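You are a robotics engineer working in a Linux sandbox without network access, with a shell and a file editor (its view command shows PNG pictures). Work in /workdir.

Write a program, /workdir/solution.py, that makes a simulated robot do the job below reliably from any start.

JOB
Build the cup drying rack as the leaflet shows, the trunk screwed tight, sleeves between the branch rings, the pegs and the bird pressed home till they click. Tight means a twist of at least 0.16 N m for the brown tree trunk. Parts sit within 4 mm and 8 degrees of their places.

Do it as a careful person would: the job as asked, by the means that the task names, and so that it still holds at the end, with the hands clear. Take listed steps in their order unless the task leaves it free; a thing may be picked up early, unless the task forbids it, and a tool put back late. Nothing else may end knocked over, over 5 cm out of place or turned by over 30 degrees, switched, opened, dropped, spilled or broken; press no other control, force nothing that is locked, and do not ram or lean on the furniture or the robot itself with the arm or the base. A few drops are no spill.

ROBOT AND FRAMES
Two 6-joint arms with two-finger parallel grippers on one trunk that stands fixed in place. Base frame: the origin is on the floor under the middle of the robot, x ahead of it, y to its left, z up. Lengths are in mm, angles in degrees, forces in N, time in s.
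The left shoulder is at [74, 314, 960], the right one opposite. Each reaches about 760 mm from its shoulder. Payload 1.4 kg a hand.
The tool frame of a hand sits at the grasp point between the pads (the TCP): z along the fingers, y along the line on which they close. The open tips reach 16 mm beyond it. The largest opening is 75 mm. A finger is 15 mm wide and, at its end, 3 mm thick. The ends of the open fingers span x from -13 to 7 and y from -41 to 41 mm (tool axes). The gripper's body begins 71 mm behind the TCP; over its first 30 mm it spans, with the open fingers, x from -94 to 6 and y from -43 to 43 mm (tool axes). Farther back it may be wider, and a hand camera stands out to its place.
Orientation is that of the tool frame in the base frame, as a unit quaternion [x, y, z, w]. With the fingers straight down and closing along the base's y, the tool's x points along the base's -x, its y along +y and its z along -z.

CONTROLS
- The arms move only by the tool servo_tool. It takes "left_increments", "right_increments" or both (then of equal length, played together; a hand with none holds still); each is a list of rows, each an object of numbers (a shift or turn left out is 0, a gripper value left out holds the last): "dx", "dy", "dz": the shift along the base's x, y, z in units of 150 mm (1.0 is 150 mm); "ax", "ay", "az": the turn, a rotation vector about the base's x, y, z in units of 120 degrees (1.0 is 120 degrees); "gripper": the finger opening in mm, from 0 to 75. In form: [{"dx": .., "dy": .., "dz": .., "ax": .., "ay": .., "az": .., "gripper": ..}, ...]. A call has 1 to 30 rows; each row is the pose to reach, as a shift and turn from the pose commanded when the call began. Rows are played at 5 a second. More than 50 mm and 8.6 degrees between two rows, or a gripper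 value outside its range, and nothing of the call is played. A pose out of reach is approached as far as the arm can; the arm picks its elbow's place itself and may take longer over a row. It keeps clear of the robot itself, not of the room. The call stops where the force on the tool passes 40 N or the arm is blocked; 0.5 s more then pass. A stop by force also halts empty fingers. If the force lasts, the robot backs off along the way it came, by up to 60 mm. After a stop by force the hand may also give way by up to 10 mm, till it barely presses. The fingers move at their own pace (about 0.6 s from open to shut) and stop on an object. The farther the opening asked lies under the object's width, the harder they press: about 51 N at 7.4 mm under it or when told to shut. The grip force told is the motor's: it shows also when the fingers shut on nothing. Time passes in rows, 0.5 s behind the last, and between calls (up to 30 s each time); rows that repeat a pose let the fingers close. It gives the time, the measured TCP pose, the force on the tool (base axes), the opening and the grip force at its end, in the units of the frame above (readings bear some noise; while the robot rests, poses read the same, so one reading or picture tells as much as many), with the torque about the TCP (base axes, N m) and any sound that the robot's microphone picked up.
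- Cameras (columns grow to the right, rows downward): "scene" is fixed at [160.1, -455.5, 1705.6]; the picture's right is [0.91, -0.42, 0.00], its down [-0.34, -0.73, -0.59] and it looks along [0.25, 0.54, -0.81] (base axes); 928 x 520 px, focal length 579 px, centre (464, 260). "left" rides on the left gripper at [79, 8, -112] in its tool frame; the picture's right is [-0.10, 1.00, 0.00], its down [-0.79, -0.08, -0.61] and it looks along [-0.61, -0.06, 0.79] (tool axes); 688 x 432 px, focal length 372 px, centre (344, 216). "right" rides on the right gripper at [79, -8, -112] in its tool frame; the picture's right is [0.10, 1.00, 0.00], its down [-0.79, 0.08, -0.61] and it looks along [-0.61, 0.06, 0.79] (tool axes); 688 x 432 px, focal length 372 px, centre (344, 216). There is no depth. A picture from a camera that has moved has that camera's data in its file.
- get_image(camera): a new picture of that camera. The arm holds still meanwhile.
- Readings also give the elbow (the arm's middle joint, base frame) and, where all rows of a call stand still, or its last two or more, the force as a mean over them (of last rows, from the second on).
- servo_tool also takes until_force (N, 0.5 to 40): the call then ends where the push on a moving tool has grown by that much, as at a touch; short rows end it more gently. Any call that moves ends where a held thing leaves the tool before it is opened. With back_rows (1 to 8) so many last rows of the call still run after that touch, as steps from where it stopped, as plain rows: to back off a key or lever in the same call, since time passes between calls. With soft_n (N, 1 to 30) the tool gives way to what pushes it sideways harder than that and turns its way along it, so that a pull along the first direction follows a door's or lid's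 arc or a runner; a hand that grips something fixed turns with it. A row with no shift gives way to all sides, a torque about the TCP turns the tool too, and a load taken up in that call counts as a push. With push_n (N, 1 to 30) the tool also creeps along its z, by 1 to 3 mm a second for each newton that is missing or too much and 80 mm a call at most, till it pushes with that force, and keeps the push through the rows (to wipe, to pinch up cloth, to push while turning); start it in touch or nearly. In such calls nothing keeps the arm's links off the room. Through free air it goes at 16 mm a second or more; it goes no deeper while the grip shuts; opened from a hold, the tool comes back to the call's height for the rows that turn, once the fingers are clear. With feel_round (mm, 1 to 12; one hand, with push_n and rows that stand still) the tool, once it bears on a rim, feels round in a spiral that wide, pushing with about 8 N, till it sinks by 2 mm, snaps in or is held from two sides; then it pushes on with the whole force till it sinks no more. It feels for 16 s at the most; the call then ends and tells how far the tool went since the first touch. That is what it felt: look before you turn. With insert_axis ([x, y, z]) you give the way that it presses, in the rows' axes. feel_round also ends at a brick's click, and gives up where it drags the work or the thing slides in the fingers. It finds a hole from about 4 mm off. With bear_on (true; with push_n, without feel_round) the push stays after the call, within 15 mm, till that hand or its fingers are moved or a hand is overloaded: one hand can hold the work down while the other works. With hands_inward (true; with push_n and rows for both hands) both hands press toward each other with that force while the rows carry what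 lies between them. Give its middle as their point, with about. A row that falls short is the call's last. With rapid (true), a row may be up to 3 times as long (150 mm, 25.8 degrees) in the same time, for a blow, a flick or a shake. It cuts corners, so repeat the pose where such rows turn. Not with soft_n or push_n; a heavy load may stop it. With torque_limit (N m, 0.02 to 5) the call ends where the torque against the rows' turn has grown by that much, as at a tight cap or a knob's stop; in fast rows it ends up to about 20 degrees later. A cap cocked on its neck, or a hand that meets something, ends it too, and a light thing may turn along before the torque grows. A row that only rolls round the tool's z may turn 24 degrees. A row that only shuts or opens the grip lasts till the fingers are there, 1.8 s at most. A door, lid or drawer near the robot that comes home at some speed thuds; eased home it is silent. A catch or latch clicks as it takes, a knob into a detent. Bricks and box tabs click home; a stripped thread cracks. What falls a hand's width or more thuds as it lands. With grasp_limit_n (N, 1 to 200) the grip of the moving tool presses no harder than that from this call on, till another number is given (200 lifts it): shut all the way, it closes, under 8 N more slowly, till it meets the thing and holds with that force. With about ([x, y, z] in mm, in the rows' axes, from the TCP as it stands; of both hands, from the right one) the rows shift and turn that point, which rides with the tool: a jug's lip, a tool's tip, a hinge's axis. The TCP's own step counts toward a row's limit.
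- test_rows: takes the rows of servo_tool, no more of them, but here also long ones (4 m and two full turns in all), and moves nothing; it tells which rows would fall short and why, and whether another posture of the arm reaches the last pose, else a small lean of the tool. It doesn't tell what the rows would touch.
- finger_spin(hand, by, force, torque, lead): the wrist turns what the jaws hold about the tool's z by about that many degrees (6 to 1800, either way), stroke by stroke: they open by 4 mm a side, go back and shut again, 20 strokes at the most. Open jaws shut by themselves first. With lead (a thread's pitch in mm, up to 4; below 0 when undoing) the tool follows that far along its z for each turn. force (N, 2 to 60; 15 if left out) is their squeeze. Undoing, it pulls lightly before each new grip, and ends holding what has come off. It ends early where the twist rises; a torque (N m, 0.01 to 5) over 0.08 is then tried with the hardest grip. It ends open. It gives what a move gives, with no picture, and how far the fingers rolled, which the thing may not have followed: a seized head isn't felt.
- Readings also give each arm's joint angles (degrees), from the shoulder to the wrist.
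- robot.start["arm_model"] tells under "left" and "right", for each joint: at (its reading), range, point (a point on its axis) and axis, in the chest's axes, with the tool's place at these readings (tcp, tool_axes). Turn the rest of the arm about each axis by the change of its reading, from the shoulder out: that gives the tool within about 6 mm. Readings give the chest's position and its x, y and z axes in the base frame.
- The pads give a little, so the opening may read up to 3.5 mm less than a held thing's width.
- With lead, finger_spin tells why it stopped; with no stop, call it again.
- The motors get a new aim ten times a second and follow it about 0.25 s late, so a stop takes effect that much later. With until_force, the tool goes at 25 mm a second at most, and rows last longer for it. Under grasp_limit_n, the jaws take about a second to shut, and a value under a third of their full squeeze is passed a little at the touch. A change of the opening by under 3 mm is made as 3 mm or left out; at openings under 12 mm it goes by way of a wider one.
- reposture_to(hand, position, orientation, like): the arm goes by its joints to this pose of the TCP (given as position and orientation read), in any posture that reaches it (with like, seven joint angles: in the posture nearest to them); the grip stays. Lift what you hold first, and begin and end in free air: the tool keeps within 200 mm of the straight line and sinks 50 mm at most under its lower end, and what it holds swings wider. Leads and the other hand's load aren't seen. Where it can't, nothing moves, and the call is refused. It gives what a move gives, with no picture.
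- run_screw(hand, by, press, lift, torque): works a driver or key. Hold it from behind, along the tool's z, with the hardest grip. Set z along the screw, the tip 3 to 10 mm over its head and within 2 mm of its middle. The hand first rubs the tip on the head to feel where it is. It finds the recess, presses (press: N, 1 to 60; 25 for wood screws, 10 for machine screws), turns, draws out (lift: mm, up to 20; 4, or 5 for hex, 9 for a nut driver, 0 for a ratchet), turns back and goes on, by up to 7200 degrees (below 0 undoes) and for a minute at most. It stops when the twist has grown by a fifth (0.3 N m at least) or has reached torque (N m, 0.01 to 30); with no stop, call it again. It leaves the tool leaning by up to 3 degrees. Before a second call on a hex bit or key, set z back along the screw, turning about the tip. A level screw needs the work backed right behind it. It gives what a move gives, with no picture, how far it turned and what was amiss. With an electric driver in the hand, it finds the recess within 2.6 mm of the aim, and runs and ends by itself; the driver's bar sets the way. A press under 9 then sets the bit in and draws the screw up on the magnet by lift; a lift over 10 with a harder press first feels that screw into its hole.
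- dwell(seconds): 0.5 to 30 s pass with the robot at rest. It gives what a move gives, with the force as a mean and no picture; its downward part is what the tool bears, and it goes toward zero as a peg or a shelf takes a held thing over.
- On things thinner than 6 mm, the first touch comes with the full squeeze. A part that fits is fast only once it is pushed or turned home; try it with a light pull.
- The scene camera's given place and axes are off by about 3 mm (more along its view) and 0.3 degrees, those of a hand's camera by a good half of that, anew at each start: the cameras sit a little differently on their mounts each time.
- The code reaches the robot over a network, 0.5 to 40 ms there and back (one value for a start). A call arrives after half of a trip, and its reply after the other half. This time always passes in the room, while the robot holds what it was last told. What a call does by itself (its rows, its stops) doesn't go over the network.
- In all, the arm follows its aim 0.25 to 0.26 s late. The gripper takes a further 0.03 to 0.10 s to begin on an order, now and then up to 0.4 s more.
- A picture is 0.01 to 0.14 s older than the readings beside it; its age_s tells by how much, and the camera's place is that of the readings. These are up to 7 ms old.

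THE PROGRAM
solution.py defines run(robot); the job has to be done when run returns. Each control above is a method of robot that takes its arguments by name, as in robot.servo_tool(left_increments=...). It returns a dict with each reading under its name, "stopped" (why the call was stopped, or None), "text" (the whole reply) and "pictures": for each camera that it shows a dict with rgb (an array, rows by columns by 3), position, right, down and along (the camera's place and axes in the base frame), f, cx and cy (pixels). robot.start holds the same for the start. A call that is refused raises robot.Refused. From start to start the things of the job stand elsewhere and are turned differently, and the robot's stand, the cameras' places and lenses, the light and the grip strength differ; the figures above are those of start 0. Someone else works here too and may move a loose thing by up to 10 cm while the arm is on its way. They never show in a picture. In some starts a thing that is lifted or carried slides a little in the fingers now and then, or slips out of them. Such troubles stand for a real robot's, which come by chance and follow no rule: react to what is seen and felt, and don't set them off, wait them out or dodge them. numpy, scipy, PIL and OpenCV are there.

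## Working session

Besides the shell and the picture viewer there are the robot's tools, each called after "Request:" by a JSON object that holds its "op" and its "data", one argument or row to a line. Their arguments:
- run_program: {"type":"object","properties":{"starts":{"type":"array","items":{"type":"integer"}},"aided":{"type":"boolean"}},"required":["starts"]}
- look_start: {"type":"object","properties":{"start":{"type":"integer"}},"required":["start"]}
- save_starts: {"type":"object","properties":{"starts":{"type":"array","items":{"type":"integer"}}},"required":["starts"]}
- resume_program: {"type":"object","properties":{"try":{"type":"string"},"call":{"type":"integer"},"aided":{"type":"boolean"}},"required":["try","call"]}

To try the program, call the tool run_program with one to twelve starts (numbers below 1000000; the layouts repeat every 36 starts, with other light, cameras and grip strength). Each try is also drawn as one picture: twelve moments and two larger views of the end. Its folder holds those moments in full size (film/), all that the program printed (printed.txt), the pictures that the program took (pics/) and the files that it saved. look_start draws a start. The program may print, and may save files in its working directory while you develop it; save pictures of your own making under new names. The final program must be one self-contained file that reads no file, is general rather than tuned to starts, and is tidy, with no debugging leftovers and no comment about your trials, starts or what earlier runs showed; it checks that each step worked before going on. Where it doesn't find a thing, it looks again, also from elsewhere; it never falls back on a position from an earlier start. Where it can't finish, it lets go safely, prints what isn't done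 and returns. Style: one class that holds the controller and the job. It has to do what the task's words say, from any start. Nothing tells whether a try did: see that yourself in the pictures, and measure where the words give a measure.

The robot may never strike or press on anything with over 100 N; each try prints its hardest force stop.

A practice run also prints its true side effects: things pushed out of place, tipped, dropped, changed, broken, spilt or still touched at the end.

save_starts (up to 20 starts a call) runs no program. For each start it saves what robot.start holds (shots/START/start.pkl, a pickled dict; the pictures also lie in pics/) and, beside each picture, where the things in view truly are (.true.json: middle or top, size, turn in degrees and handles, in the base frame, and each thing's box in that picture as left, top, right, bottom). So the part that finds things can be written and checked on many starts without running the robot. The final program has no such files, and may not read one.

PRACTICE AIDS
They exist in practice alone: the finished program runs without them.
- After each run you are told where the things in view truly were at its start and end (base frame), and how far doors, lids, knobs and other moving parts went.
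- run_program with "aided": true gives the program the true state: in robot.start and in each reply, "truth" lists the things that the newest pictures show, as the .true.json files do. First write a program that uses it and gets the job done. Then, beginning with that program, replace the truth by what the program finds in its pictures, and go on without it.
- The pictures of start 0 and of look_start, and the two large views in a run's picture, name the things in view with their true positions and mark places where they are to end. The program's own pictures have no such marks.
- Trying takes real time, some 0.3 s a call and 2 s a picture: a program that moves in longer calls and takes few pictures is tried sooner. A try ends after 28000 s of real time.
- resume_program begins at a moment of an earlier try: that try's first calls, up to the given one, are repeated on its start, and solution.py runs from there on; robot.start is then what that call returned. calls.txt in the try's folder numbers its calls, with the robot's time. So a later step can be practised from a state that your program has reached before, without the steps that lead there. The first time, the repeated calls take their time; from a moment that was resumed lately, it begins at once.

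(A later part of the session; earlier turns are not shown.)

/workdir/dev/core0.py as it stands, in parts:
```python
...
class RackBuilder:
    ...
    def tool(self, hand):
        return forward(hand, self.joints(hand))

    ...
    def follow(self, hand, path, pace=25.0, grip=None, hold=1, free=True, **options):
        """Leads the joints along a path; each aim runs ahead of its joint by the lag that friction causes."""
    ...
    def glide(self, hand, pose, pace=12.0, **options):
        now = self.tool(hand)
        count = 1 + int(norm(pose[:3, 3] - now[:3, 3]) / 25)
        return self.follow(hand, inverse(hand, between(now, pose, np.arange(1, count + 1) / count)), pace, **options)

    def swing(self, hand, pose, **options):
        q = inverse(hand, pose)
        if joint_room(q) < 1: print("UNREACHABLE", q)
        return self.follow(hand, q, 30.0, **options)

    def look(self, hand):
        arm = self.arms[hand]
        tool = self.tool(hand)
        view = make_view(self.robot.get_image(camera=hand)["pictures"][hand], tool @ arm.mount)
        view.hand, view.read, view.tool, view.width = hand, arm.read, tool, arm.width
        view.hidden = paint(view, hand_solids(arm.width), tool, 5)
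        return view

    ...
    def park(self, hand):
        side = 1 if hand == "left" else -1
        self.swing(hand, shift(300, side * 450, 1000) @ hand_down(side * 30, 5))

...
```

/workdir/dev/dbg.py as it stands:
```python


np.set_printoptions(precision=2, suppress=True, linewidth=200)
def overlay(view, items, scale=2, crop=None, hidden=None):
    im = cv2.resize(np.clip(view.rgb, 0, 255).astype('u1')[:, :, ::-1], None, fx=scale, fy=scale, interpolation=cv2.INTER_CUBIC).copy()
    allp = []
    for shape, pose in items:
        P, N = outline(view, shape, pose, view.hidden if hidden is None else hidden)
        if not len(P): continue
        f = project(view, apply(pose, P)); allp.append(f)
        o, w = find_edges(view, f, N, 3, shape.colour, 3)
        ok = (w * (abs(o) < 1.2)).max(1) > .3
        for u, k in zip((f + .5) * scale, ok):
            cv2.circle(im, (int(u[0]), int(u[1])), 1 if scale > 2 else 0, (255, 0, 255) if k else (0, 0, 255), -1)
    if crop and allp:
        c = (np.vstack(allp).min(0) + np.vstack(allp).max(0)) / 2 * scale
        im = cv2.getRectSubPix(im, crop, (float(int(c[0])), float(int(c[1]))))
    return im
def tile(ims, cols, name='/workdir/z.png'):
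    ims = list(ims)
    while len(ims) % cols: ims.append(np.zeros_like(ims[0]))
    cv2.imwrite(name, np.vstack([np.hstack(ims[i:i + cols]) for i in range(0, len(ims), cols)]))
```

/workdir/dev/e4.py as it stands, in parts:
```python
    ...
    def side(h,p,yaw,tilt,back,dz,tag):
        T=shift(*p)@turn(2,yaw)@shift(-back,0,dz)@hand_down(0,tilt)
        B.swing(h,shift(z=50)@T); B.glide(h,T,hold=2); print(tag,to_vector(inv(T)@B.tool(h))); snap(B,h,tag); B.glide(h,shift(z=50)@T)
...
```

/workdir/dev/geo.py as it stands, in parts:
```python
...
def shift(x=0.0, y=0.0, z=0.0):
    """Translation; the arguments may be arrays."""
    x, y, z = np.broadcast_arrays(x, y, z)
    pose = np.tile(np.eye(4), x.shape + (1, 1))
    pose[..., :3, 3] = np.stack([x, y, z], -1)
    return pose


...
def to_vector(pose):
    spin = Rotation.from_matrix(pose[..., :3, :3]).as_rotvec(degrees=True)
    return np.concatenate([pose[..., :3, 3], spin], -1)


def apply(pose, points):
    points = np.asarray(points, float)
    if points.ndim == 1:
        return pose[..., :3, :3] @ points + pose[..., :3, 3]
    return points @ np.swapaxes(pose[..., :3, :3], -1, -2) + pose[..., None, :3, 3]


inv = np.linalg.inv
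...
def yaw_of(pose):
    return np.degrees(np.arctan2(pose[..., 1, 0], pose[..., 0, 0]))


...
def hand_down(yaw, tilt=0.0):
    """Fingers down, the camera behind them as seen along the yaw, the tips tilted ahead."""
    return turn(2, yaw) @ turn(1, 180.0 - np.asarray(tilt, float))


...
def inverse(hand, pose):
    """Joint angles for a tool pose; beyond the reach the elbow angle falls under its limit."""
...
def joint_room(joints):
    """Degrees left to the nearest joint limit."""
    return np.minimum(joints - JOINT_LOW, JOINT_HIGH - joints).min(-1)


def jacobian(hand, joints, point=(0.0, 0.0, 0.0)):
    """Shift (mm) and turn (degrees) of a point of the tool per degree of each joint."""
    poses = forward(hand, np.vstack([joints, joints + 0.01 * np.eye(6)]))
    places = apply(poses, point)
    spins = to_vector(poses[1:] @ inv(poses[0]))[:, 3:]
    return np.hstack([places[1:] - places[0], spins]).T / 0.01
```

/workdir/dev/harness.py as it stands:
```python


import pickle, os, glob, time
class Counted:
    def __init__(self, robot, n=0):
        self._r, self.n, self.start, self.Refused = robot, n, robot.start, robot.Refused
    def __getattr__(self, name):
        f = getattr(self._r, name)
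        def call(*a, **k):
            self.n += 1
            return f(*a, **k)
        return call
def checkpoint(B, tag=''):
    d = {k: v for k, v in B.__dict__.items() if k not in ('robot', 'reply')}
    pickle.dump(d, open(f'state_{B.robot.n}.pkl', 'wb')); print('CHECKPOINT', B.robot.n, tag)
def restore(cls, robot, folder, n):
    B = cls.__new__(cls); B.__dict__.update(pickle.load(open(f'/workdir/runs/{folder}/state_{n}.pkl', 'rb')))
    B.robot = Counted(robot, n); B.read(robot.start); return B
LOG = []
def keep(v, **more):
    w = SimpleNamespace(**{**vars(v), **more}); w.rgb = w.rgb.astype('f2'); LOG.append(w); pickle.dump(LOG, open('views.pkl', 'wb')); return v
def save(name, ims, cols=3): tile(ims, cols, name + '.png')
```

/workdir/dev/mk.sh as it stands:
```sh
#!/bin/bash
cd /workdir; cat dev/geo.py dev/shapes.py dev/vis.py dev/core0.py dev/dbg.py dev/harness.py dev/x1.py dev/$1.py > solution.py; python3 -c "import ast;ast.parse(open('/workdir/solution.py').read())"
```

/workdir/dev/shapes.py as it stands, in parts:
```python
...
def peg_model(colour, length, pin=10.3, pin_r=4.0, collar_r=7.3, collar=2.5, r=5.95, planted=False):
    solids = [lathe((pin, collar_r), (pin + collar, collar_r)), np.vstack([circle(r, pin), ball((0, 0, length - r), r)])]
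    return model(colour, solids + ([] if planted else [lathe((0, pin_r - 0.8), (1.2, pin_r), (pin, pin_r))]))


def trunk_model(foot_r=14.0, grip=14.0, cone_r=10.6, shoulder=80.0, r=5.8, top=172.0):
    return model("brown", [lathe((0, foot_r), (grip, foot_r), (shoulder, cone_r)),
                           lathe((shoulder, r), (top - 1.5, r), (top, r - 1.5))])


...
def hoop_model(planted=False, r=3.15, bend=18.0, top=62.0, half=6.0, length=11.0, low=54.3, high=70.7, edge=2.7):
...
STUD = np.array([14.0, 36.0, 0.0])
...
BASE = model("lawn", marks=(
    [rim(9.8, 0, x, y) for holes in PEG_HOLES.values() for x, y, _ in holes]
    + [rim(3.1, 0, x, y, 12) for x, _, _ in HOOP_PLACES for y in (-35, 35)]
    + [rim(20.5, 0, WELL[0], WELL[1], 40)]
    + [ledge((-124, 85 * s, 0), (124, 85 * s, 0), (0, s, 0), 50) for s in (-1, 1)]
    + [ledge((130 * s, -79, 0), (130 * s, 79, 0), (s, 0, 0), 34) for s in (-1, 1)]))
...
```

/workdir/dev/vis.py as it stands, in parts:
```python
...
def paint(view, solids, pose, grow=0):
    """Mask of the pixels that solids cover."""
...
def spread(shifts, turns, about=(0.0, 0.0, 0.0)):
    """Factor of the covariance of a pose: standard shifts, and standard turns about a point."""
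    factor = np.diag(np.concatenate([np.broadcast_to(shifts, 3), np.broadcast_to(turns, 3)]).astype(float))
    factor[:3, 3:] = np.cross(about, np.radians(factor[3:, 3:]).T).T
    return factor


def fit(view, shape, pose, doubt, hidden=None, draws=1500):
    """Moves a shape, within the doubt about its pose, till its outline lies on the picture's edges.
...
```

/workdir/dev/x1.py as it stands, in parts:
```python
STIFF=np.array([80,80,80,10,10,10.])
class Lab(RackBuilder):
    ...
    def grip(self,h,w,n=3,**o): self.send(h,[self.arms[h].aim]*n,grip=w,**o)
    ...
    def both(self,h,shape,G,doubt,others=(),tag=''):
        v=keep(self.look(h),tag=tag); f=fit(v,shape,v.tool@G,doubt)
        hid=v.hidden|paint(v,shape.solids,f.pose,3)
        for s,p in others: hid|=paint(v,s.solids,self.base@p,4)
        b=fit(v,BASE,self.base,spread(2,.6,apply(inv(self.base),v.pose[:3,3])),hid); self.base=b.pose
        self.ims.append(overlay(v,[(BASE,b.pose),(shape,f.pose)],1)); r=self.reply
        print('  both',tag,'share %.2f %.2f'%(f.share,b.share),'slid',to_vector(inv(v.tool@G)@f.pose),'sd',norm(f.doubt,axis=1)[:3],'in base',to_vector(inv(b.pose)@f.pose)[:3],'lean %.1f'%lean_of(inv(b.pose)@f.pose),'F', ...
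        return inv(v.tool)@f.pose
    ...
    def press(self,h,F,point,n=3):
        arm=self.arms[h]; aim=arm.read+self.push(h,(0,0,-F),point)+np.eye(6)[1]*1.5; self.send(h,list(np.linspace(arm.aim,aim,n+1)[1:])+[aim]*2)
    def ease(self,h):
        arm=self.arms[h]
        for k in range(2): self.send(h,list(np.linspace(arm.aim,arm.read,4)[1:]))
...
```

View /workdir/runs/019_start4/film.png

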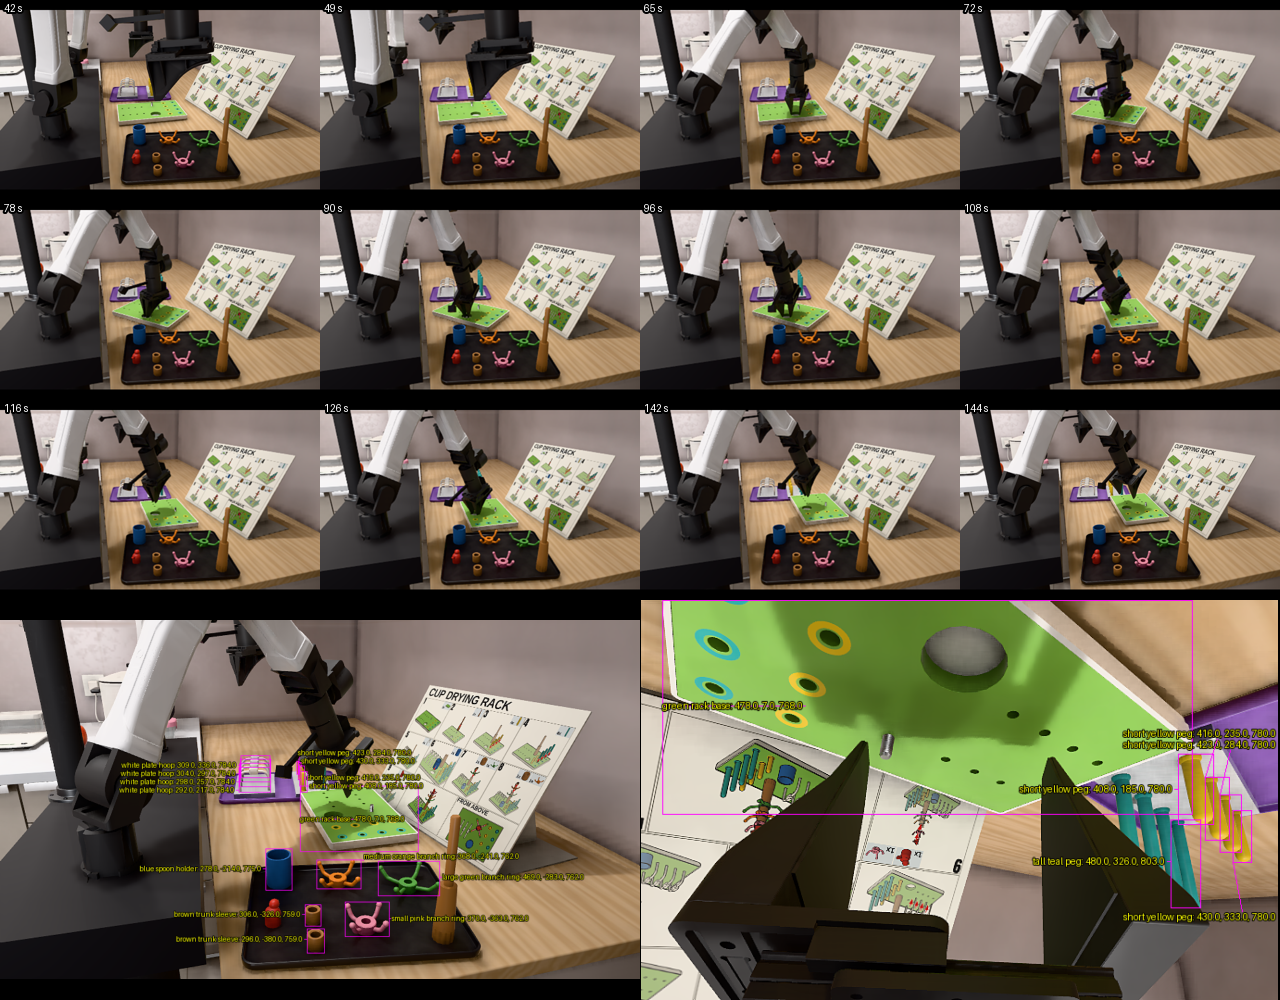

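```bash
cd /workdir; cat > dev/e14.py <<'EOF'
def run(robot):
    B=restore(Lab,robot,'016_start4',176); h='right'; arm=B.arms[h]; S=trunk_model()
    others=[(hoop_model(),shift(-31,0,-12)),(peg_model('yellow',61),shift(70,60,-12))]
    P=B.base@shift(*STUD)@shift(z=6); H=125; tilt=30
    at=lambda yaw,z=0:shift(*apply(B.base,STUD+[0,0,6+H+z]))@hand_down(yaw,tilt)
    print([ (y,int(joint_room(inverse(h,at(y))))) for y in range(-90,181,15)])
    B.glide(h,at(45),hold=2); G=B.both(h,S,inv(B.tool(h))@B.base@shift(*STUD)@shift(z=6),spread(1,1),others,tag='at')
    def turn_to(a,b,z0,z1,**o):
        n=int(abs(a-b)/6)+1; Q=np.array([inverse(h,at(y,z)) for y,z in zip(np.linspace(a,b,n+1)[1:],np.linspace(z0,z1,n+1)[1:])]); assert joint_room(Q).min()>1; B.follow(h,Q,25,**o)
    z=0; B.grip(h,26); turn_to(45,90,0,0)
    for k in range(16):
        B.grip(h,0,3); s=''
        for a,b in ((90,45),(45,0)):
            turn_to(a,b,z-1,z-1.5,free=False,hold=2); r=B.reply
            s+=' | M %s F %s yaw %.1f'%(r[h+'_moment'],r[h+'_ft_force'],yaw_of(B.tool(h)@hand_down(0,0).T))
        print('  stroke',k,s)
        B.grip(h,26); turn_to(0,45,z,z)
        if k%2: 
            G=B.both(h,S,inv(B.tool(h))@B.base@shift(*STUD)@shift(z=6+z),spread(1,.5),others,tag='after')
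            z=(inv(B.base)@B.tool(h)@G)[2,3]-6; print('base',to_vector(B.base))
        turn_to(45,90,z,z)
    turn_to(90,45,z,z); B.grip(h,45); B.glide(h,B.tool(h)@shift(z=-50),hold=2)
    checkpoint(B,'screwed')
    save('a',B.ims,4)
EOF
dev/mk.sh e14
```

```text
(no output)
```

Request:
{"op": "resume_program", "data": {
  "try": "016_start4",
  "call": 176
}}

```text
start 4: the program ran to its end; ended at 445 s after 111 calls; force stops 0; side effects: none; picture: runs/020_start4/film.png
truly, at the start (base frame, mm): green rack base middle [360.0, 2.0, 763.0], turned -2.0 degrees; white plate hoop middle [309.0, 336.0, 784.0], turned -98.0 degrees; white plate hoop middle [304.0, 297.0, 784.0], turned -98.0 degrees; white plate hoop middle [298.0, 257.0, 784.0], turned -98.0 degrees; white plate hoop middle [292.0, 217.0, 784.0], turned -98.0 degrees; blue spoon holder middle [278.0, -214.0, 775.0], turned 80.0 degrees; large green branch ring middle [469.0, -283.0, 762.0], turned 178.0 degrees; brown trunk sleeve middle [306.0, -326.0, 759.0], turned 80.0 degrees; medium orange branch ring middle [368.0, -241.0, 762.0], turned 80.0 degrees; brown trunk sleeve middle [296.0, -380.0, 759.0], turned 80.0 degrees; small pink branch ring middle [370.0, -363.0, 762.0], turned 80.0 degrees; short yellow peg middle [430.0, 333.0, 780.0], turned 82.0 degrees; short yellow peg middle [423.0, 284.0, 780.0], turned 82.0 degrees; short yellow peg middle [416.0, 235.0, 780.0], turned 82.0 degrees; short yellow peg middle [408.0, 185.0, 780.0], turned 82.0 degrees; tall teal peg middle [480.0, 326.0, 803.0], turned 82.0 degrees
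truly, at the end (base frame, mm): green rack base middle [375.0, 49.0, 763.0], turned -12.0 degrees; white plate hoop middle [309.0, 336.0, 784.0], turned -98.0 degrees; white plate hoop middle [304.0, 297.0, 784.0], turned -98.0 degrees; white plate hoop middle [298.0, 257.0, 784.0], turned -98.0 degrees; white plate hoop middle [347.0, 55.0, 788.0], turned 168.0 degrees; blue spoon holder middle [278.0, -214.0, 775.0], turned 80.0 degrees; large green branch ring middle [469.0, -283.0, 762.0], turned 178.0 degrees; brown trunk sleeve middle [306.0, -326.0, 759.0], turned 80.0 degrees; medium orange branch ring middle [368.0, -241.0, 762.0], turned 80.0 degrees; brown trunk sleeve middle [296.0, -380.0, 759.0], turned 80.0 degrees; small pink branch ring middle [370.0, -363.0, 762.0], turned 80.0 degrees; short yellow peg middle [430.0, 333.0, 780.0], turned 82.0 degrees; short yellow peg middle [423.0, 284.0, 780.0], turned 82.0 degrees; short yellow peg middle [416.0, 235.0, 780.0], turned 82.0 degrees; short yellow peg middle [456.0, 93.0, 784.0], turned 52.0 degrees; tall teal peg middle [480.0, 326.0, 803.0], turned 82.0 degrees
roke 5  | M [-0.02, 0.06, 0.08] F [4.8, 4.8, 1.3] yaw 44.8 | M [0.1, 0.03, 0.09] F [-4.4, -5.6, -1.5] yaw 0.0
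  both after share 0.02 0.12 slid [ 0.03  0.03  0.08  0.05  0.09 -0.  ] sd [0.73 0.84 0.91] in base [19.11 32.12  4.03] lean 0.5 F [4.5, 4.1, 0.6] w 26.0
base [371.68   8.13 766.61   0.97  -0.24  -2.5 ]
  stroke 6  | M [0.07, -0.01, 0.08] F [4.8, 3.8, 0.8] yaw 45.2 | M [0.05, -0.03, 0.06] F [-3.0, -7.0, -1.7] yaw 0.2
  stroke 7  | M [-0.04, 0.09, 0.09] F [4.3, 5.0, 0.2] yaw 45.0 | M [0.08, 0.02, 0.09] F [-4.8, -6.6, -1.5] yaw 0.2
  both after share 0.12 0.26 slid [-0.16  0.12  0.01 -0.01 -0.02  0.  ] sd [0.71 0.82 0.95] in base [10.77 32.72  2.36] lean 0.7 F [4.7, 4.0, 0.5] w 26.0
base [375.04  11.34 768.02   1.37  -0.78  -2.27]
  stroke 8  | M [0.15, -0.1, 0.1] F [3.2, 1.5, -0.2] yaw 45.3 | M [0.11, -0.02, 0.09] F [-3.6, -6.8, -0.9] yaw 0.2
  stroke 9  | M [-0.03, 0.07, 0.05] F [4.8, 3.5, 1.7] yaw 45.4 | M [0.08, -0.02, 0.1] F [-3.4, -5.4, -1.1] yaw 0.0
  both after share 0.12 0.26 slid [-0.41  0.35 -0.01 -0.22 -0.28 -0.  ] sd [0.7  0.82 0.96] in base [13.02 31.11  0.84] lean 1.2 F [4.8, 5.4, 0.8] w 26.0
base [375.84  16.52 769.17   2.3   -0.74  -2.19]
  stroke 10  | M [0.01, 0.03, 0.1] F [5.4, 3.7, 0.0] yaw 45.3 | M [0.09, -0.01, 0.1] F [-4.8, -5.7, -2.1] yaw 0.3
  stroke 11  | M [-0.01, 0.09, 0.06] F [3.9, 4.4, -1.0] yaw 45.2 | M [0.08, 0.02, 0.05] F [-4.0, -5.6, -1.3] yaw 0.3
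  both after share 0.02 0.13 slid [-0.92  0.7   0.05 -0.23 -0.31  0.  ] sd [0.66 0.8  0.93] in base [12.22 33.08 -1.61] lean 0.9 F [4.7, 3.6, 1.7] w 26.0
base [376.86  19.98 771.43   2.92  -0.98  -2.1 ]
  stroke 12  | M [-0.05, 0.08, 0.06] F [4.2, 4.3, 0.6] yaw 45.2 | M [0.11, 0.03, 0.05] F [-4.0, -6.2, -1.9] yaw 0.1
  stroke 13  | M [0.01, 0.09, 0.1] F [4.2, 3.4, -0.1] yaw 45.3 | M [0.1, 0.0, 0.08] F [-3.9, -5.2, -1.7] yaw -0.0
  both after share 0.05 0.27 slid [-0.66  0.51  0.01 -0.39 -0.51  0.  ] sd [0.65 0.81 0.96] in base [12.48 33.88 -1.66] lean 0.9 F [4.5, 4.0, 1.2] w 26.0
base [377.84  22.57 771.45   3.25  -0.97  -2.05]
  stroke 14  | M [0.0, 0.04, 0.11] F [4.4, 4.3, 1.2] yaw 45.2 | M [0.08, 0.0, 0.07] F [-4.3, -6.5, -1.7] yaw 0.1
  stroke 15  | M [-0.01, 0.1, 0.07] F [5.9, 4.2, 0.3] yaw 45.1 | M [0.07, 0.0, 0.09] F [-3.9, -6.8, -1.7] yaw 0.2
  both after share 0.02 0.14 slid [-1.09  0.72 -0.14 -0.28 -0.42  0.  ] sd [0.65 0.79 0.82] in base [15.03 35.14 -2.55] lean 0.9 F [5.7, 4.9, 1.5] w 26.0
base [375.92  24.11 772.17   3.49  -0.73  -1.8 ]
CHECKPOINT 287 screwed
```

```bash
cd /workdir; head -16 runs/020_start4/printed.txt | cut -c1-220
```

```text
[(-90, -36), (-75, -28), (-60, -11), (-45, 5), (-30, 19), (-15, 32), (0, 42), (15, 50), (30, 55), (45, 56), (60, 55), (75, 51), (90, 44), (105, 34), (120, 21), (135, 7), (150, -8), (165, -27), (180, -35)]
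  both at share 0.86 1.00 slid [-1.26  0.13 -0.68  0.4  -0.99 -0.  ] sd [0.52 0.66 0.74] in base [13.32 36.82  6.04] lean 1.2 F [0.3, 0.4, 1.6] w 44.7
  stroke 0  | M [-0.02, -0.15, 0.11] F [3.7, 3.8, 0.8] yaw 45.6 | M [-0.2, -0.05, 0.1] F [-5.6, -5.0, 0.2] yaw 1.1
  stroke 1  | M [-0.16, -0.29, 0.16] F [2.1, 4.8, 1.3] yaw 46.6 | M [-0.18, -0.27, 0.13] F [-5.2, -3.5, 0.1] yaw 0.8
  both after share 0.14 0.39 slid [ 0.11 -0.35 -0.22  0.01 -0.1   0.  ] sd [0.7  0.76 0.83] in base [12.29 34.67  5.48] lean 0.3 F [4.3, 5.6, 1.5] w 25.8
base [369.34   6.76 765.21   0.9    0.39  -3.  ]
  stroke 2  | M [-0.13, -0.35, 0.18] F [1.5, 4.4, 1.5] yaw 46.5 | M [-0.15, -0.14, 0.2] F [-5.4, -3.5, -1.0] yaw 0.8
  stroke 3  | M [0.03, -0.37, 0.12] F [2.0, 4.2, 2.0] yaw 46.5 | M [-0.18, -0.21, 0.21] F [-4.8, -2.3, -0.3] yaw 0.3
  both after share 0.69 0.25 slid [-0.02  2.63 -0.04 -1.09  0.27 -0.03] sd [0.57 0.72 0.82] in base [ 6.93 40.81  3.53] lean 1.6 F [4.3, 4.8, -0.1] w 26.0
base [376.02   4.24 767.08   0.62  -0.69  -3.46]
  stroke 4  | M [0.02, 0.05, 0.09] F [5.7, 4.6, -0.1] yaw 44.9 | M [0.07, -0.01, 0.06] F [-3.5, -6.1, -0.7] yaw 0.1
  stroke 5  | M [-0.02, 0.06, 0.08] F [4.8, 4.8, 1.3] yaw 44.8 | M [0.1, 0.03, 0.09] F [-4.4, -5.6, -1.5] yaw 0.0
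  both after share 0.02 0.12 slid [ 0.03  0.03  0.08  0.05  0.09 -0.  ] sd [0.73 0.84 0.91] in base [19.11 32.12  4.03] lean 0.5 F [4.5, 4.1, 0.6] w 26.0
base [371.68   8.13 766.61   0.97  -0.24  -2.5 ]
  stroke 6  | M [0.07, -0.01, 0.08] F [4.8, 3.8, 0.8] yaw 45.2 | M [0.05, -0.03, 0.06] F [-3.0, -7.0, -1.7] yaw 0.2
  stroke 7  | M [-0.04, 0.09, 0.09] F [4.3, 5.0, 0.2] yaw 45.0 | M [0.08, 0.02, 0.09] F [-4.8, -6.6, -1.5] yaw 0.2
```

View /workdir/runs/020_start4/film.png

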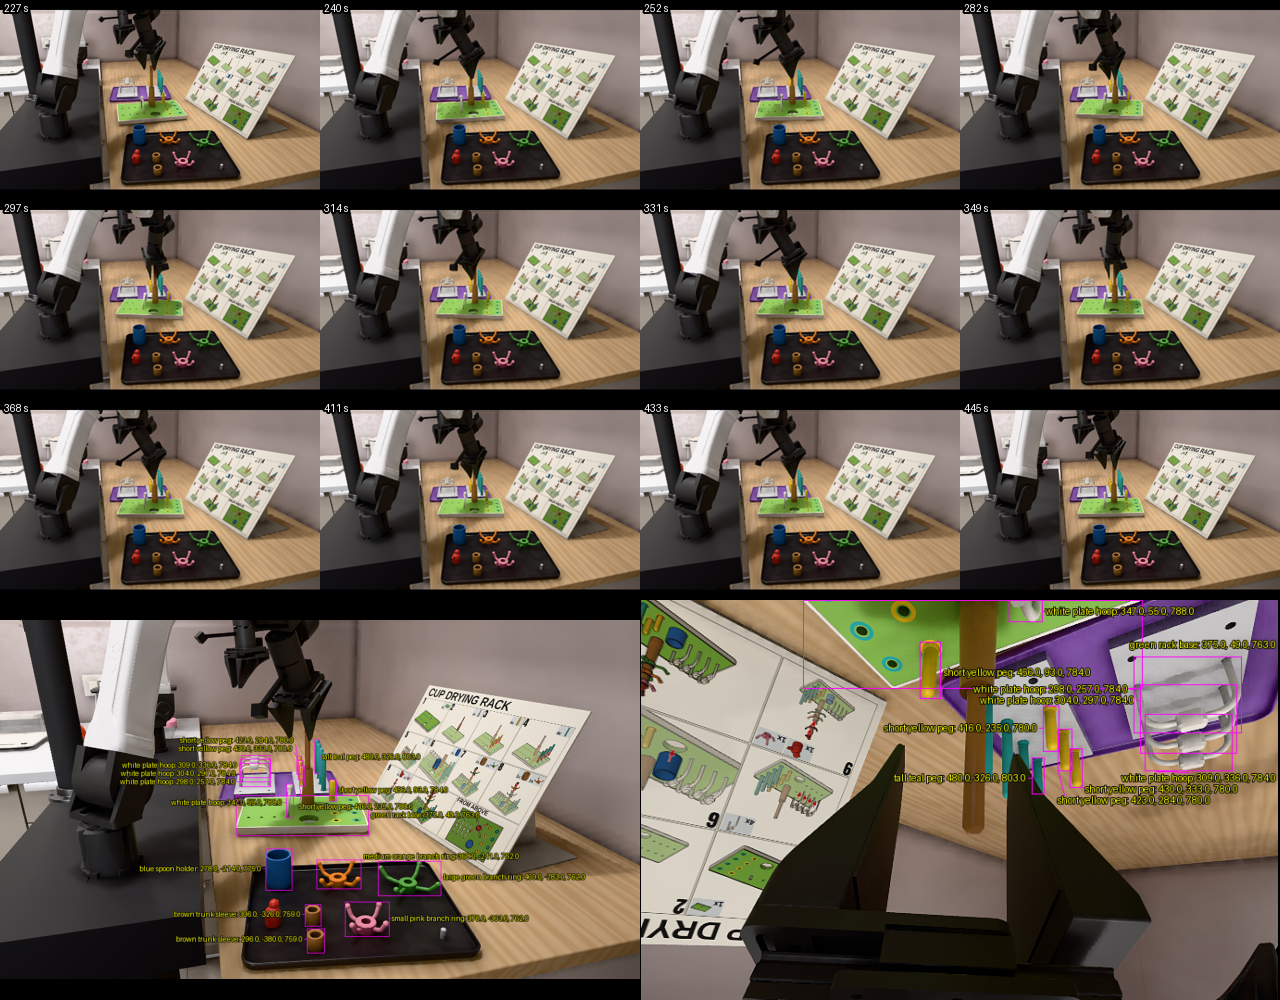

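```bash
cd /workdir; python3 -c "
import cv2
a=cv2.imread('runs/020_start4/a.png');print(a.shape);cv2.imwrite('z.png',cv2.resize(a[:432],None,fx=.65,fy=.65))"; sed -n 170,200p runs/020_start4/calls.txt | cut -c1-200
```

```text
(1296, 2752, 3)
170 221.3 s get_image
171 222.5 s servo_tool
172 223.6 s servo_tool
173 224.9 s servo_tool
174 225.0 s get_image
175 227.2 s servo_tool
176 227.2 s get_image
177 229.4 s servo_tool
178 229.4 s get_image
179 230.8 s servo_tool
180 233.1 s servo_tool
181 234.5 s servo_tool
182 237.0 s servo_tool
183 239.7 s servo_tool
184 241.0 s servo_tool
185 243.5 s servo_tool
186 245.9 s servo_tool
187 247.2 s servo_tool
188 249.7 s servo_tool
189 252.4 s servo_tool
190 253.8 s servo_tool
191 256.3 s servo_tool
192 256.3 s get_image
193 258.7 s servo_tool
194 260.1 s servo_tool
195 262.6 s servo_tool
196 265.3 s servo_tool
197 266.6 s servo_tool
198 269.1 s servo_tool
199 271.5 s servo_tool
200 272.8 s servo_tool
```

View /workdir/z.png

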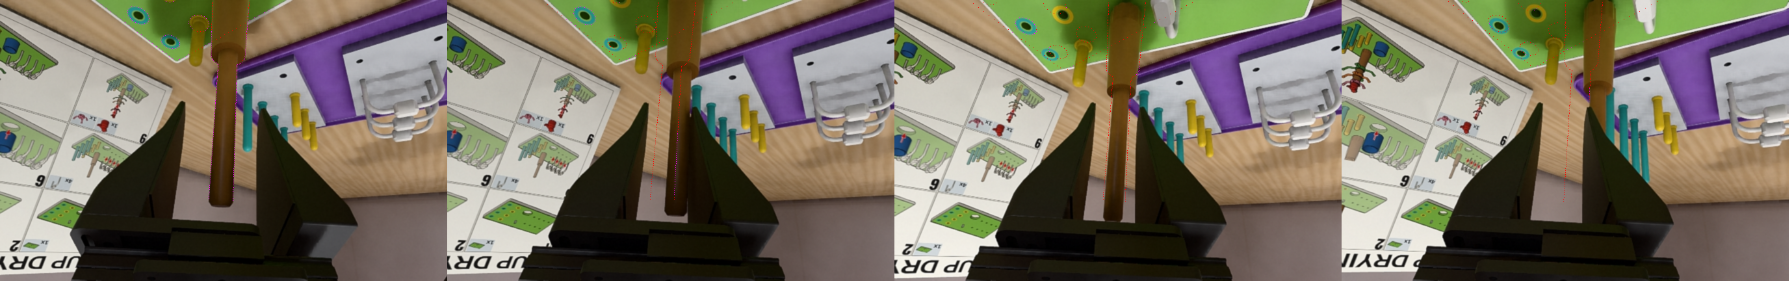

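```bash
cd /workdir; cat > dev/e14.py <<'EOF'
def run(robot):
    B=restore(Lab,robot,'016_start4',176); h='right'; arm=B.arms[h]; S=trunk_model()
    others=[(hoop_model(),shift(-31,0,-12)),(peg_model('yellow',61),shift(70,60,-12))]
    H=125; tilt=30
    L=shift(*apply(B.base,[-90,70,0]))@hand_down(-45,25)@shift(z=-16)
    B.swing('left',shift(z=100)@L,grip=0); B.glide('left',shift(z=10)@L,hold=2); B.glide('left',shift(z=1)@L,pace=4,hold=2); B.press('left',15,(0,0,16))
    print('left',B.reply['left_ft_force'],B.tool('left')[:3,3],L[:3,3])
    at=lambda yaw,z=0:shift(*apply(B.base,STUD+[0,0,6+H+z]))@hand_down(yaw,tilt)
    base0=B.base
    B.glide(h,at(45),hold=2); G=B.both(h,S,inv(B.tool(h))@B.base@shift(*STUD)@shift(z=6),spread(1,1),others,tag='at')
    def turn_to(a,b,z0,z1,**o):
        n=int(abs(a-b)/6)+1; Q=np.array([inverse(h,at(y,z)) for y,z in zip(np.linspace(a,b,n+1)[1:],np.linspace(z0,z1,n+1)[1:])]); assert joint_room(Q).min()>1; B.follow(h,Q,25,**o)
    z=0; B.grip(h,30); turn_to(45,90,0,0); side=[]
    for k in range(16):
        q=arm.read; B.grip(h,0,3); s='shut dq %s w %.1f'%((arm.read-q).round(1),arm.width)
        for a,b in ((90,45),(45,0)):
            turn_to(a,b,z-1,z-1.5,free=False,hold=2); r=B.reply
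            s+=' | M %s F %s yaw %.1f'%(r[h+'_moment'],r[h+'_ft_force'],yaw_of(B.tool(h)@hand_down(0,0).T))
        print('  stroke',k,s)
        B.grip(h,30); turn_to(0,45,z,z)
        side.append(B.look('left').rgb[:260,100:588,::-1].astype('u1'))
        if k%2: 
            G=B.both(h,S,inv(B.tool(h))@B.base@shift(*STUD)@shift(z=6+z),spread(1,.5),others,tag='after')
            z=(inv(B.base)@B.tool(h)@G)[2,3]-6
        turn_to(45,90,z,z)
    turn_to(90,45,z,z); B.grip(h,45); B.glide(h,B.tool(h)@shift(z=-50),hold=2)
    print('left',B.reply['left_ft_force']); B.ease('left'); B.glide('left',shift(z=100)@L); B.park('left')
    checkpoint(B,'screwed')
    save('a',B.ims,3); save('b',side,4)
EOF
dev/mk.sh e14
```

```text
(no output)
```

Request:
{"op": "resume_program", "data": {
  "try": "016_start4",
  "call": 176
}}

```text
start 4: the program ran to its end; ended at 457 s after 135 calls; force stops 0; side effects: none; picture: runs/021_start4/film.png
truly, at the start (base frame, mm): green rack base middle [360.0, 2.0, 763.0], turned -2.0 degrees; white plate hoop middle [309.0, 336.0, 784.0], turned -98.0 degrees; white plate hoop middle [304.0, 297.0, 784.0], turned -98.0 degrees; white plate hoop middle [298.0, 257.0, 784.0], turned -98.0 degrees; white plate hoop middle [292.0, 217.0, 784.0], turned -98.0 degrees; blue spoon holder middle [278.0, -214.0, 775.0], turned 80.0 degrees; large green branch ring middle [469.0, -283.0, 762.0], turned 178.0 degrees; brown trunk sleeve middle [306.0, -326.0, 759.0], turned 80.0 degrees; medium orange branch ring middle [368.0, -241.0, 762.0], turned 80.0 degrees; brown trunk sleeve middle [296.0, -380.0, 759.0], turned 80.0 degrees; small pink branch ring middle [370.0, -363.0, 762.0], turned 80.0 degrees;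 short yellow peg middle [430.0, 333.0, 780.0], turned 82.0 degrees; short yellow peg middle [423.0, 284.0, 780.0], turned 82.0 degrees; short yellow peg middle [416.0, 235.0, 780.0], turned 82.0 degrees; short yellow peg middle [408.0, 185.0, 780.0], turned 82.0 degrees; tall teal peg middle [480.0, 326.0, 803.0], turned 82.0 degrees
truly, at the end (base frame, mm): green rack base middle [364.0, 2.0, 763.0], turned -5.0 degrees; white plate hoop middle [309.0, 336.0, 784.0], turned -98.0 degrees; white plate hoop middle [304.0, 297.0, 784.0], turned -98.0 degrees; white plate hoop middle [298.0, 257.0, 784.0], turned -98.0 degrees; white plate hoop middle [336.0, 5.0, 788.0], turned 175.0 degrees; blue spoon holder middle [278.0, -214.0, 775.0], turned 80.0 degrees; large green branch ring middle [469.0, -283.0, 762.0], turned 178.0 degrees; brown trunk sleeve middle [306.0, -326.0, 759.0], turned 80.0 degrees; medium orange branch ring middle [368.0, -241.0, 762.0], turned 80.0 degrees; brown trunk sleeve middle [296.0, -380.0, 759.0], turned 80.0 degrees; small pink branch ring middle [370.0, -363.0, 762.0], turned 80.0 degrees; short yellow peg middle [430.0, 333.0, 780.0], turned 82.0 degrees; short yellow peg middle [423.0, 284.0, 780.0], turned 82.0 degrees; short yellow peg middle [416.0, 235.0, 780.0], turned 82.0 degrees; short yellow peg middle [439.0, 55.0, 784.0], turned 58.0 degrees; tall teal peg middle [480.0, 326.0, 803.0], turned 82.0 degrees
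ing, up to 8 N
  both after share 0.80 1.00 slid [-1.14  0.54 -0.25 -0.21 -0.67  0.  ] sd [0.48 0.63 0.68] in base [12.37 35.9   3.08] lean 1.0 F [3.9, 5.6, 0.2] w 29.6
      NEWS the left forearm leant on something, up to 8 N
  stroke 10 shut dq [-0.   0.  -0.1  0.5 -0.4 -0.5] w 10.5 | M [-0.02, -0.07, 0.11] F [4.1, 5.3, 1.6] yaw 46.5 | M [1.26, -0.4, 0.7] F [-4.9, -10.5, -0.1] yaw 2.7
      NEWS the left forearm leant on something, up to 7 N
      NEWS the left forearm leant on something, up to 8 N
  stroke 11 shut dq [-0.  -0.   0.1  0.1 -0.2 -0.4] w 10.5 | M [0.1, -0.26, 0.15] F [3.3, 3.9, 1.2] yaw 46.4 | M [1.26, -0.48, 0.78] F [-5.6, -9.7, 1.0] yaw 3.3
      NEWS the left forearm leant on something, up to 8 N
  both after share 0.79 1.00 slid [-0.72 -0.09 -0.59 -0.24 -0.9   0.01] sd [0.48 0.64 0.68] in base [12.64 35.93  2.69] lean 0.8 F [3.0, 4.7, -0.3] w 29.6
      NEWS the left forearm leant on something, up to 8 N
  stroke 12 shut dq [-0.   0.1 -0.1  0.4 -0.4 -0.5] w 10.5 | M [0.22, -0.26, 0.12] F [2.2, 2.8, -0.2] yaw 46.7 | M [1.4, -0.45, 0.82] F [-5.4, -10.8, -0.1] yaw 3.0
      NEWS the left forearm leant on something, up to 8 N
      NEWS the left forearm leant on something, up to 8 N
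  stroke 13 shut dq [ 0.  -0.   0.1  0.2 -0.3 -0.4] w 10.5 | M [0.08, -0.26, 0.1] F [2.7, 3.6, 0.7] yaw 46.7 | M [1.54, -0.36, 0.78] F [-5.7, -10.0, 0.9] yaw 2.6
      NEWS the left forearm leant on something, up to 7 N
  both after share 0.83 1.00 slid [ 0.16 -0.95 -0.56 -0.19 -0.85 -0.03] sd [0.49 0.63 0.69] in base [12.84 35.56  2.15] lean 0.5 F [4.1, 5.6, 1.3] w 30.4
      NEWS the left forearm leant on something, up to 9 N
  stroke 14 shut dq [-0.  -0.1  0.3 -0.1 -0.3 -0.3] w 10.5 | M [0.05, -0.21, 0.14] F [3.8, 3.8, 0.2] yaw 46.5 | M [1.21, -0.2, 0.85] F [-4.7, -9.9, -1.1] yaw 3.4
      NEWS the left forearm leant on something, up to 8 N
      NEWS the left forearm leant on something, up to 8 N
  stroke 15 shut dq [-0.  -0.1  0.   0.2 -0.4 -0.2] w 10.7 | M [0.18, -0.24, 0.16] F [3.1, 3.3, -0.6] yaw 46.6 | M [1.21, -0.28, 0.8] F [-5.3, -9.0, 0.3] yaw 3.2
      NEWS the left forearm leant on something, up to 8 N
  both after share 0.81 1.00 slid [-0.87 -0.09 -0.66  0.09 -0.46  0.01] sd [0.48 0.64 0.69] in base [12.62 35.64  1.67] lean 0.7 F [4.5, 5.7, 0.1] w 29.8
left [-0.1, 0.4, 0.5]
      NEWS left hand out of reach, approached as far as the arm can: row 1 (row 1: the arm would meet the robot's body; short by 7.0 mm and 1.0 degrees)
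CHECKPOINT 311 screwed
```

```bash
cd /workdir; grep -v "forearm leant" runs/021_start4/printed.txt | head -24 | cut -c1-220; python3 -c "
import cv2
a=cv2.imread('runs/021_start4/b.png');print(a.shape);cv2.imwrite('z.png',cv2.resize(a,None,fx=.7,fy=.7))"
```

```text
left [-1.8, 0.7, 4.5] [299.12  63.56 816.25] [276.87  85.36 781.64]
  both at share 0.87 1.00 slid [-3.63  1.96 -0.41  0.44 -0.81  0.01] sd [0.5  0.68 0.73] in base [13.57 36.83  5.87] lean 1.2 F [1.8, -0.5, 3.4] w 44.7
  stroke 0 shut dq [ 0.  -0.1  0.1  0.1 -0.3 -0.4] w 10.5 | M [0.27, -0.28, 0.09] F [2.5, 3.0, 0.1] yaw 45.3 | M [1.31, 0.39, 0.87] F [-2.3, -11.6, -0.3] yaw 3.4
  stroke 1 shut dq [-0.1 -0.   0.1 -0.2 -0.2 -0.5] w 10.5 | M [0.04, 0.02, 0.15] F [3.8, 2.6, -0.3] yaw 46.0 | M [1.21, -0.13, 0.97] F [-3.5, -10.8, 0.3] yaw 3.5
  both after share 0.81 0.99 slid [ 2.82 -3.07 -0.21 -0.05 -0.55 -0.01] sd [0.52 0.6  0.68] in base [13.19 35.99  5.22] lean 0.3 F [3.4, 5.1, 0.6] w 29.6
  stroke 2 shut dq [ 0.   0.  -0.1  0.2 -0.3 -0.3] w 10.5 | M [0.2, -0.2, 0.09] F [3.7, 2.7, 0.1] yaw 46.4 | M [1.49, -0.17, 0.92] F [-4.2, -12.1, 0.2] yaw 3.2
  stroke 3 shut dq [ 0.   0.1 -0.1  0.5 -0.4 -0.4] w 10.5 | M [0.17, -0.3, 0.1] F [2.0, 2.9, -0.8] yaw 46.6 | M [1.4, -0.39, 0.87] F [-5.2, -11.6, 0.1] yaw 2.9
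  both after share 0.80 1.00 slid [-0.45 -0.21 -0.22  0.16 -0.34 -0.  ] sd [0.5  0.62 0.68] in base [13.16 35.95  4.64] lean 0.4 F [2.9, 5.3, 0.0] w 29.6
  stroke 4 shut dq [-0.  -0.   0.   0.4 -0.6 -0.6] w 10.5 | M [0.08, -0.24, 0.15] F [3.6, 3.9, 1.6] yaw 46.6 | M [1.25, -0.2, 0.9] F [-4.6, -10.2, -1.0] yaw 3.2
  stroke 5 shut dq [ 0.  -0.1  0.1  0.1 -0.2 -0.5] w 10.7 | M [-0.12, -0.03, 0.1] F [4.9, 4.7, 1.8] yaw 46.6 | M [1.25, -0.35, 0.86] F [-4.3, -9.4, 0.6] yaw 3.6
  both after share 0.81 1.00 slid [-0.94  0.29 -0.21 -0.03 -0.53 -0.01] sd [0.49 0.62 0.68] in base [12.76 35.85  4.39] lean 0.8 F [4.6, 5.7, 0.3] w 29.8
  stroke 6 shut dq [ 0.  -0.1  0.1  0.3 -0.4 -0.6] w 10.7 | M [-0.01, -0.27, 0.12] F [2.8, 3.9, 1.1] yaw 46.8 | M [1.39, -0.35, 0.91] F [-5.6, -10.6, 0.1] yaw 3.4
  stroke 7 shut dq [ 0.   0.2 -0.3  0.8 -0.4 -0.7] w 10.7 | M [0.14, -0.27, 0.13] F [2.7, 3.4, 0.7] yaw 46.6 | M [1.48, -0.42, 0.93] F [-5.7, -11.7, -0.4] yaw 3.6
  both after share 0.80 1.00 slid [-0.52 -0.6  -0.78  0.   -0.71 -0.  ] sd [0.49 0.63 0.68] in base [12.84 35.86  3.59] lean 0.7 F [6.0, 5.1, 0.1] w 29.8
  stroke 8 shut dq [ 0.  -0.1  0.1  0.2 -0.3 -0.6] w 10.5 | M [0.06, -0.24, 0.11] F [3.1, 3.4, -0.1] yaw 46.9 | M [1.29, -0.23, 0.91] F [-4.7, -10.6, -0.5] yaw 3.3
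  stroke 9 shut dq [ 0.   0.2 -0.4  0.9 -0.6 -0.5] w 10.5 | M [0.16, -0.29, 0.11] F [2.5, 3.1, 0.3] yaw 46.6 | M [1.27, -0.42, 0.85] F [-4.6, -10.5, 0.4] yaw 3.7
  both after share 0.80 1.00 slid [-1.14  0.54 -0.25 -0.21 -0.67  0.  ] sd [0.48 0.63 0.68] in base [12.37 35.9   3.08] lean 1.0 F [3.9, 5.6, 0.2] w 29.6
  stroke 10 shut dq [-0.   0.  -0.1  0.5 -0.4 -0.5] w 10.5 | M [-0.02, -0.07, 0.11] F [4.1, 5.3, 1.6] yaw 46.5 | M [1.26, -0.4, 0.7] F [-4.9, -10.5, -0.1] yaw 2.7
  stroke 11 shut dq [-0.  -0.   0.1  0.1 -0.2 -0.4] w 10.5 | M [0.1, -0.26, 0.15] F [3.3, 3.9, 1.2] yaw 46.4 | M [1.26, -0.48, 0.78] F [-5.6, -9.7, 1.0] yaw 3.3
  both after share 0.79 1.00 slid [-0.72 -0.09 -0.59 -0.24 -0.9   0.01] sd [0.48 0.64 0.68] in base [12.64 35.93  2.69] lean 0.8 F [3.0, 4.7, -0.3] w 29.6
  stroke 12 shut dq [-0.   0.1 -0.1  0.4 -0.4 -0.5] w 10.5 | M [0.22, -0.26, 0.12] F [2.2, 2.8, -0.2] yaw 46.7 | M [1.4, -0.45, 0.82] F [-5.4, -10.8, -0.1] yaw 3.0
  stroke 13 shut dq [ 0.  -0.   0.1  0.2 -0.3 -0.4] w 10.5 | M [0.08, -0.26, 0.1] F [2.7, 3.6, 0.7] yaw 46.7 | M [1.54, -0.36, 0.78] F [-5.7, -10.0, 0.9] yaw 2.6
  both after share 0.83 1.00 slid [ 0.16 -0.95 -0.56 -0.19 -0.85 -0.03] sd [0.49 0.63 0.69] in base [12.84 35.56  2.15] lean 0.5 F [4.1, 5.6, 1.3] w 30.4
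  stroke 14 shut dq [-0.  -0.1  0.3 -0.1 -0.3 -0.3] w 10.5 | M [0.05, -0.21, 0.14] F [3.8, 3.8, 0.2] yaw 46.5 | M [1.21, -0.2, 0.85] F [-4.7, -9.9, -1.1] yaw 3.4
(1040, 1952, 3)
```

View /workdir/runs/021_start4/film.png

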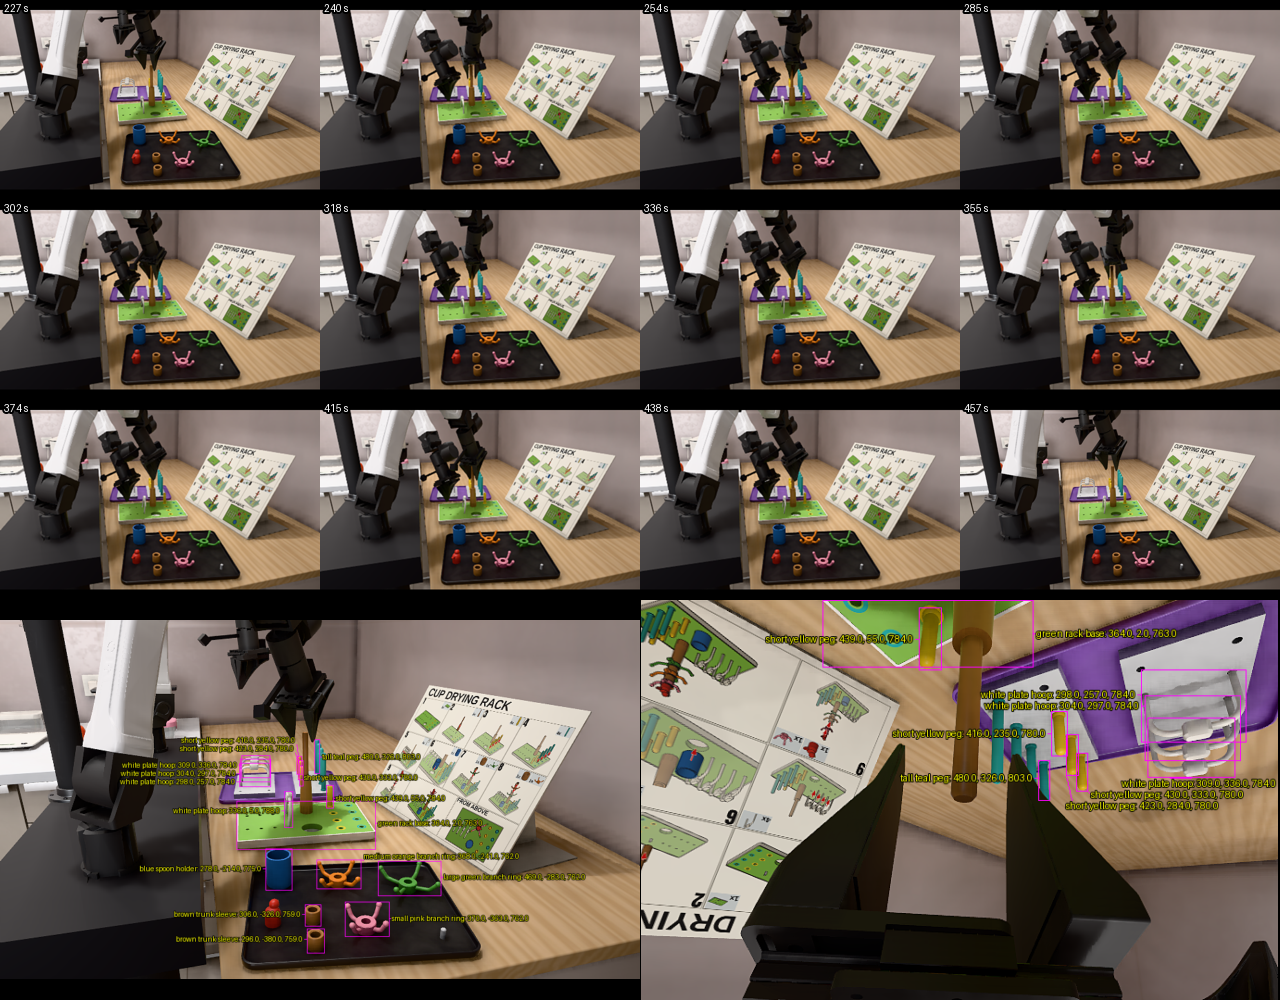

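```bash
cd /workdir; cat > dev/e17.py <<'EOF'
def run(robot):
    B=restore(Lab,robot,'021_start4',311); h='right'; arm=B.arms[h]; S=trunk_model()
    others=[(hoop_model(),shift(-31,0,-12)),(peg_model('yellow',61),shift(70,60,-12))]
    H=125; tilt=30
    at=lambda yaw,z=0:shift(*apply(B.base,STUD+[0,0,H+z]))@hand_down(yaw,tilt)
    z=1.7
    B.glide(h,at(45),hold=2); G=B.both(h,S,inv(B.tool(h))@B.base@shift(*STUD)@shift(z=z),spread(1,1),others,tag='at')
    def turn_to(a,b,F=0,**o):
        n=int(abs(a-b)/6)+1; Q=np.array([inverse(h,at(y)) for y in np.linspace(a,b,n+1)[1:]]); assert joint_room(Q).min()>1
        Q=np.array([q+np.degrees(jacobian(h,q)[:3].T@[0,0,-F]*180/np.pi/1000/STIFF) for q in Q]); B.follow(h,Q,25,**o)
    turn_to(45,90)
    for k in range(13):
        F=8 if k>=11 else 0
        if k==0: B.grip(h,45)
        else: B.grip(h,0,4)
        s=''
        for a,b in ((90,60),(60,30),(30,0)):
            turn_to(a,b,F,free=False,hold=2); r=B.reply
            s+=' | M %s F %s yaw %.1f'%(r[h+'_moment'],r[h+'_ft_force'],yaw_of(B.tool(h)@hand_down(0,0).T))
        print('  stroke',k,s)
        if F: B.ease(h)
        B.grip(h,45); turn_to(0,45)
        v=keep(B.look(h)); b=fit(v,BASE,B.base,spread((5,5,1),(.5,.5,8),STUD),v.hidden|paint(v,S.solids,B.base@shift(*STUD),8),draws=4000); B.base=b.pose
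        f=fit(v,S,B.base@shift(*STUD)@shift(z=z),spread(1,.5)); z=(inv(B.base)@f.pose)[2,3]; B.ims.append(overlay(v,[(BASE,b.pose),(S,f.pose)],1))
        print('      base %.2f %.2f'%(b.share,f.share),to_vector(B.base),'z %.2f'%z)
        turn_to(45,90)
    turn_to(90,45); B.glide(h,B.tool(h)@shift(z=-50),hold=2)
    checkpoint(B,'screwed')
    save('a',B.ims,4)
EOF
dev/mk.sh e17
```

```text
(no output)
```

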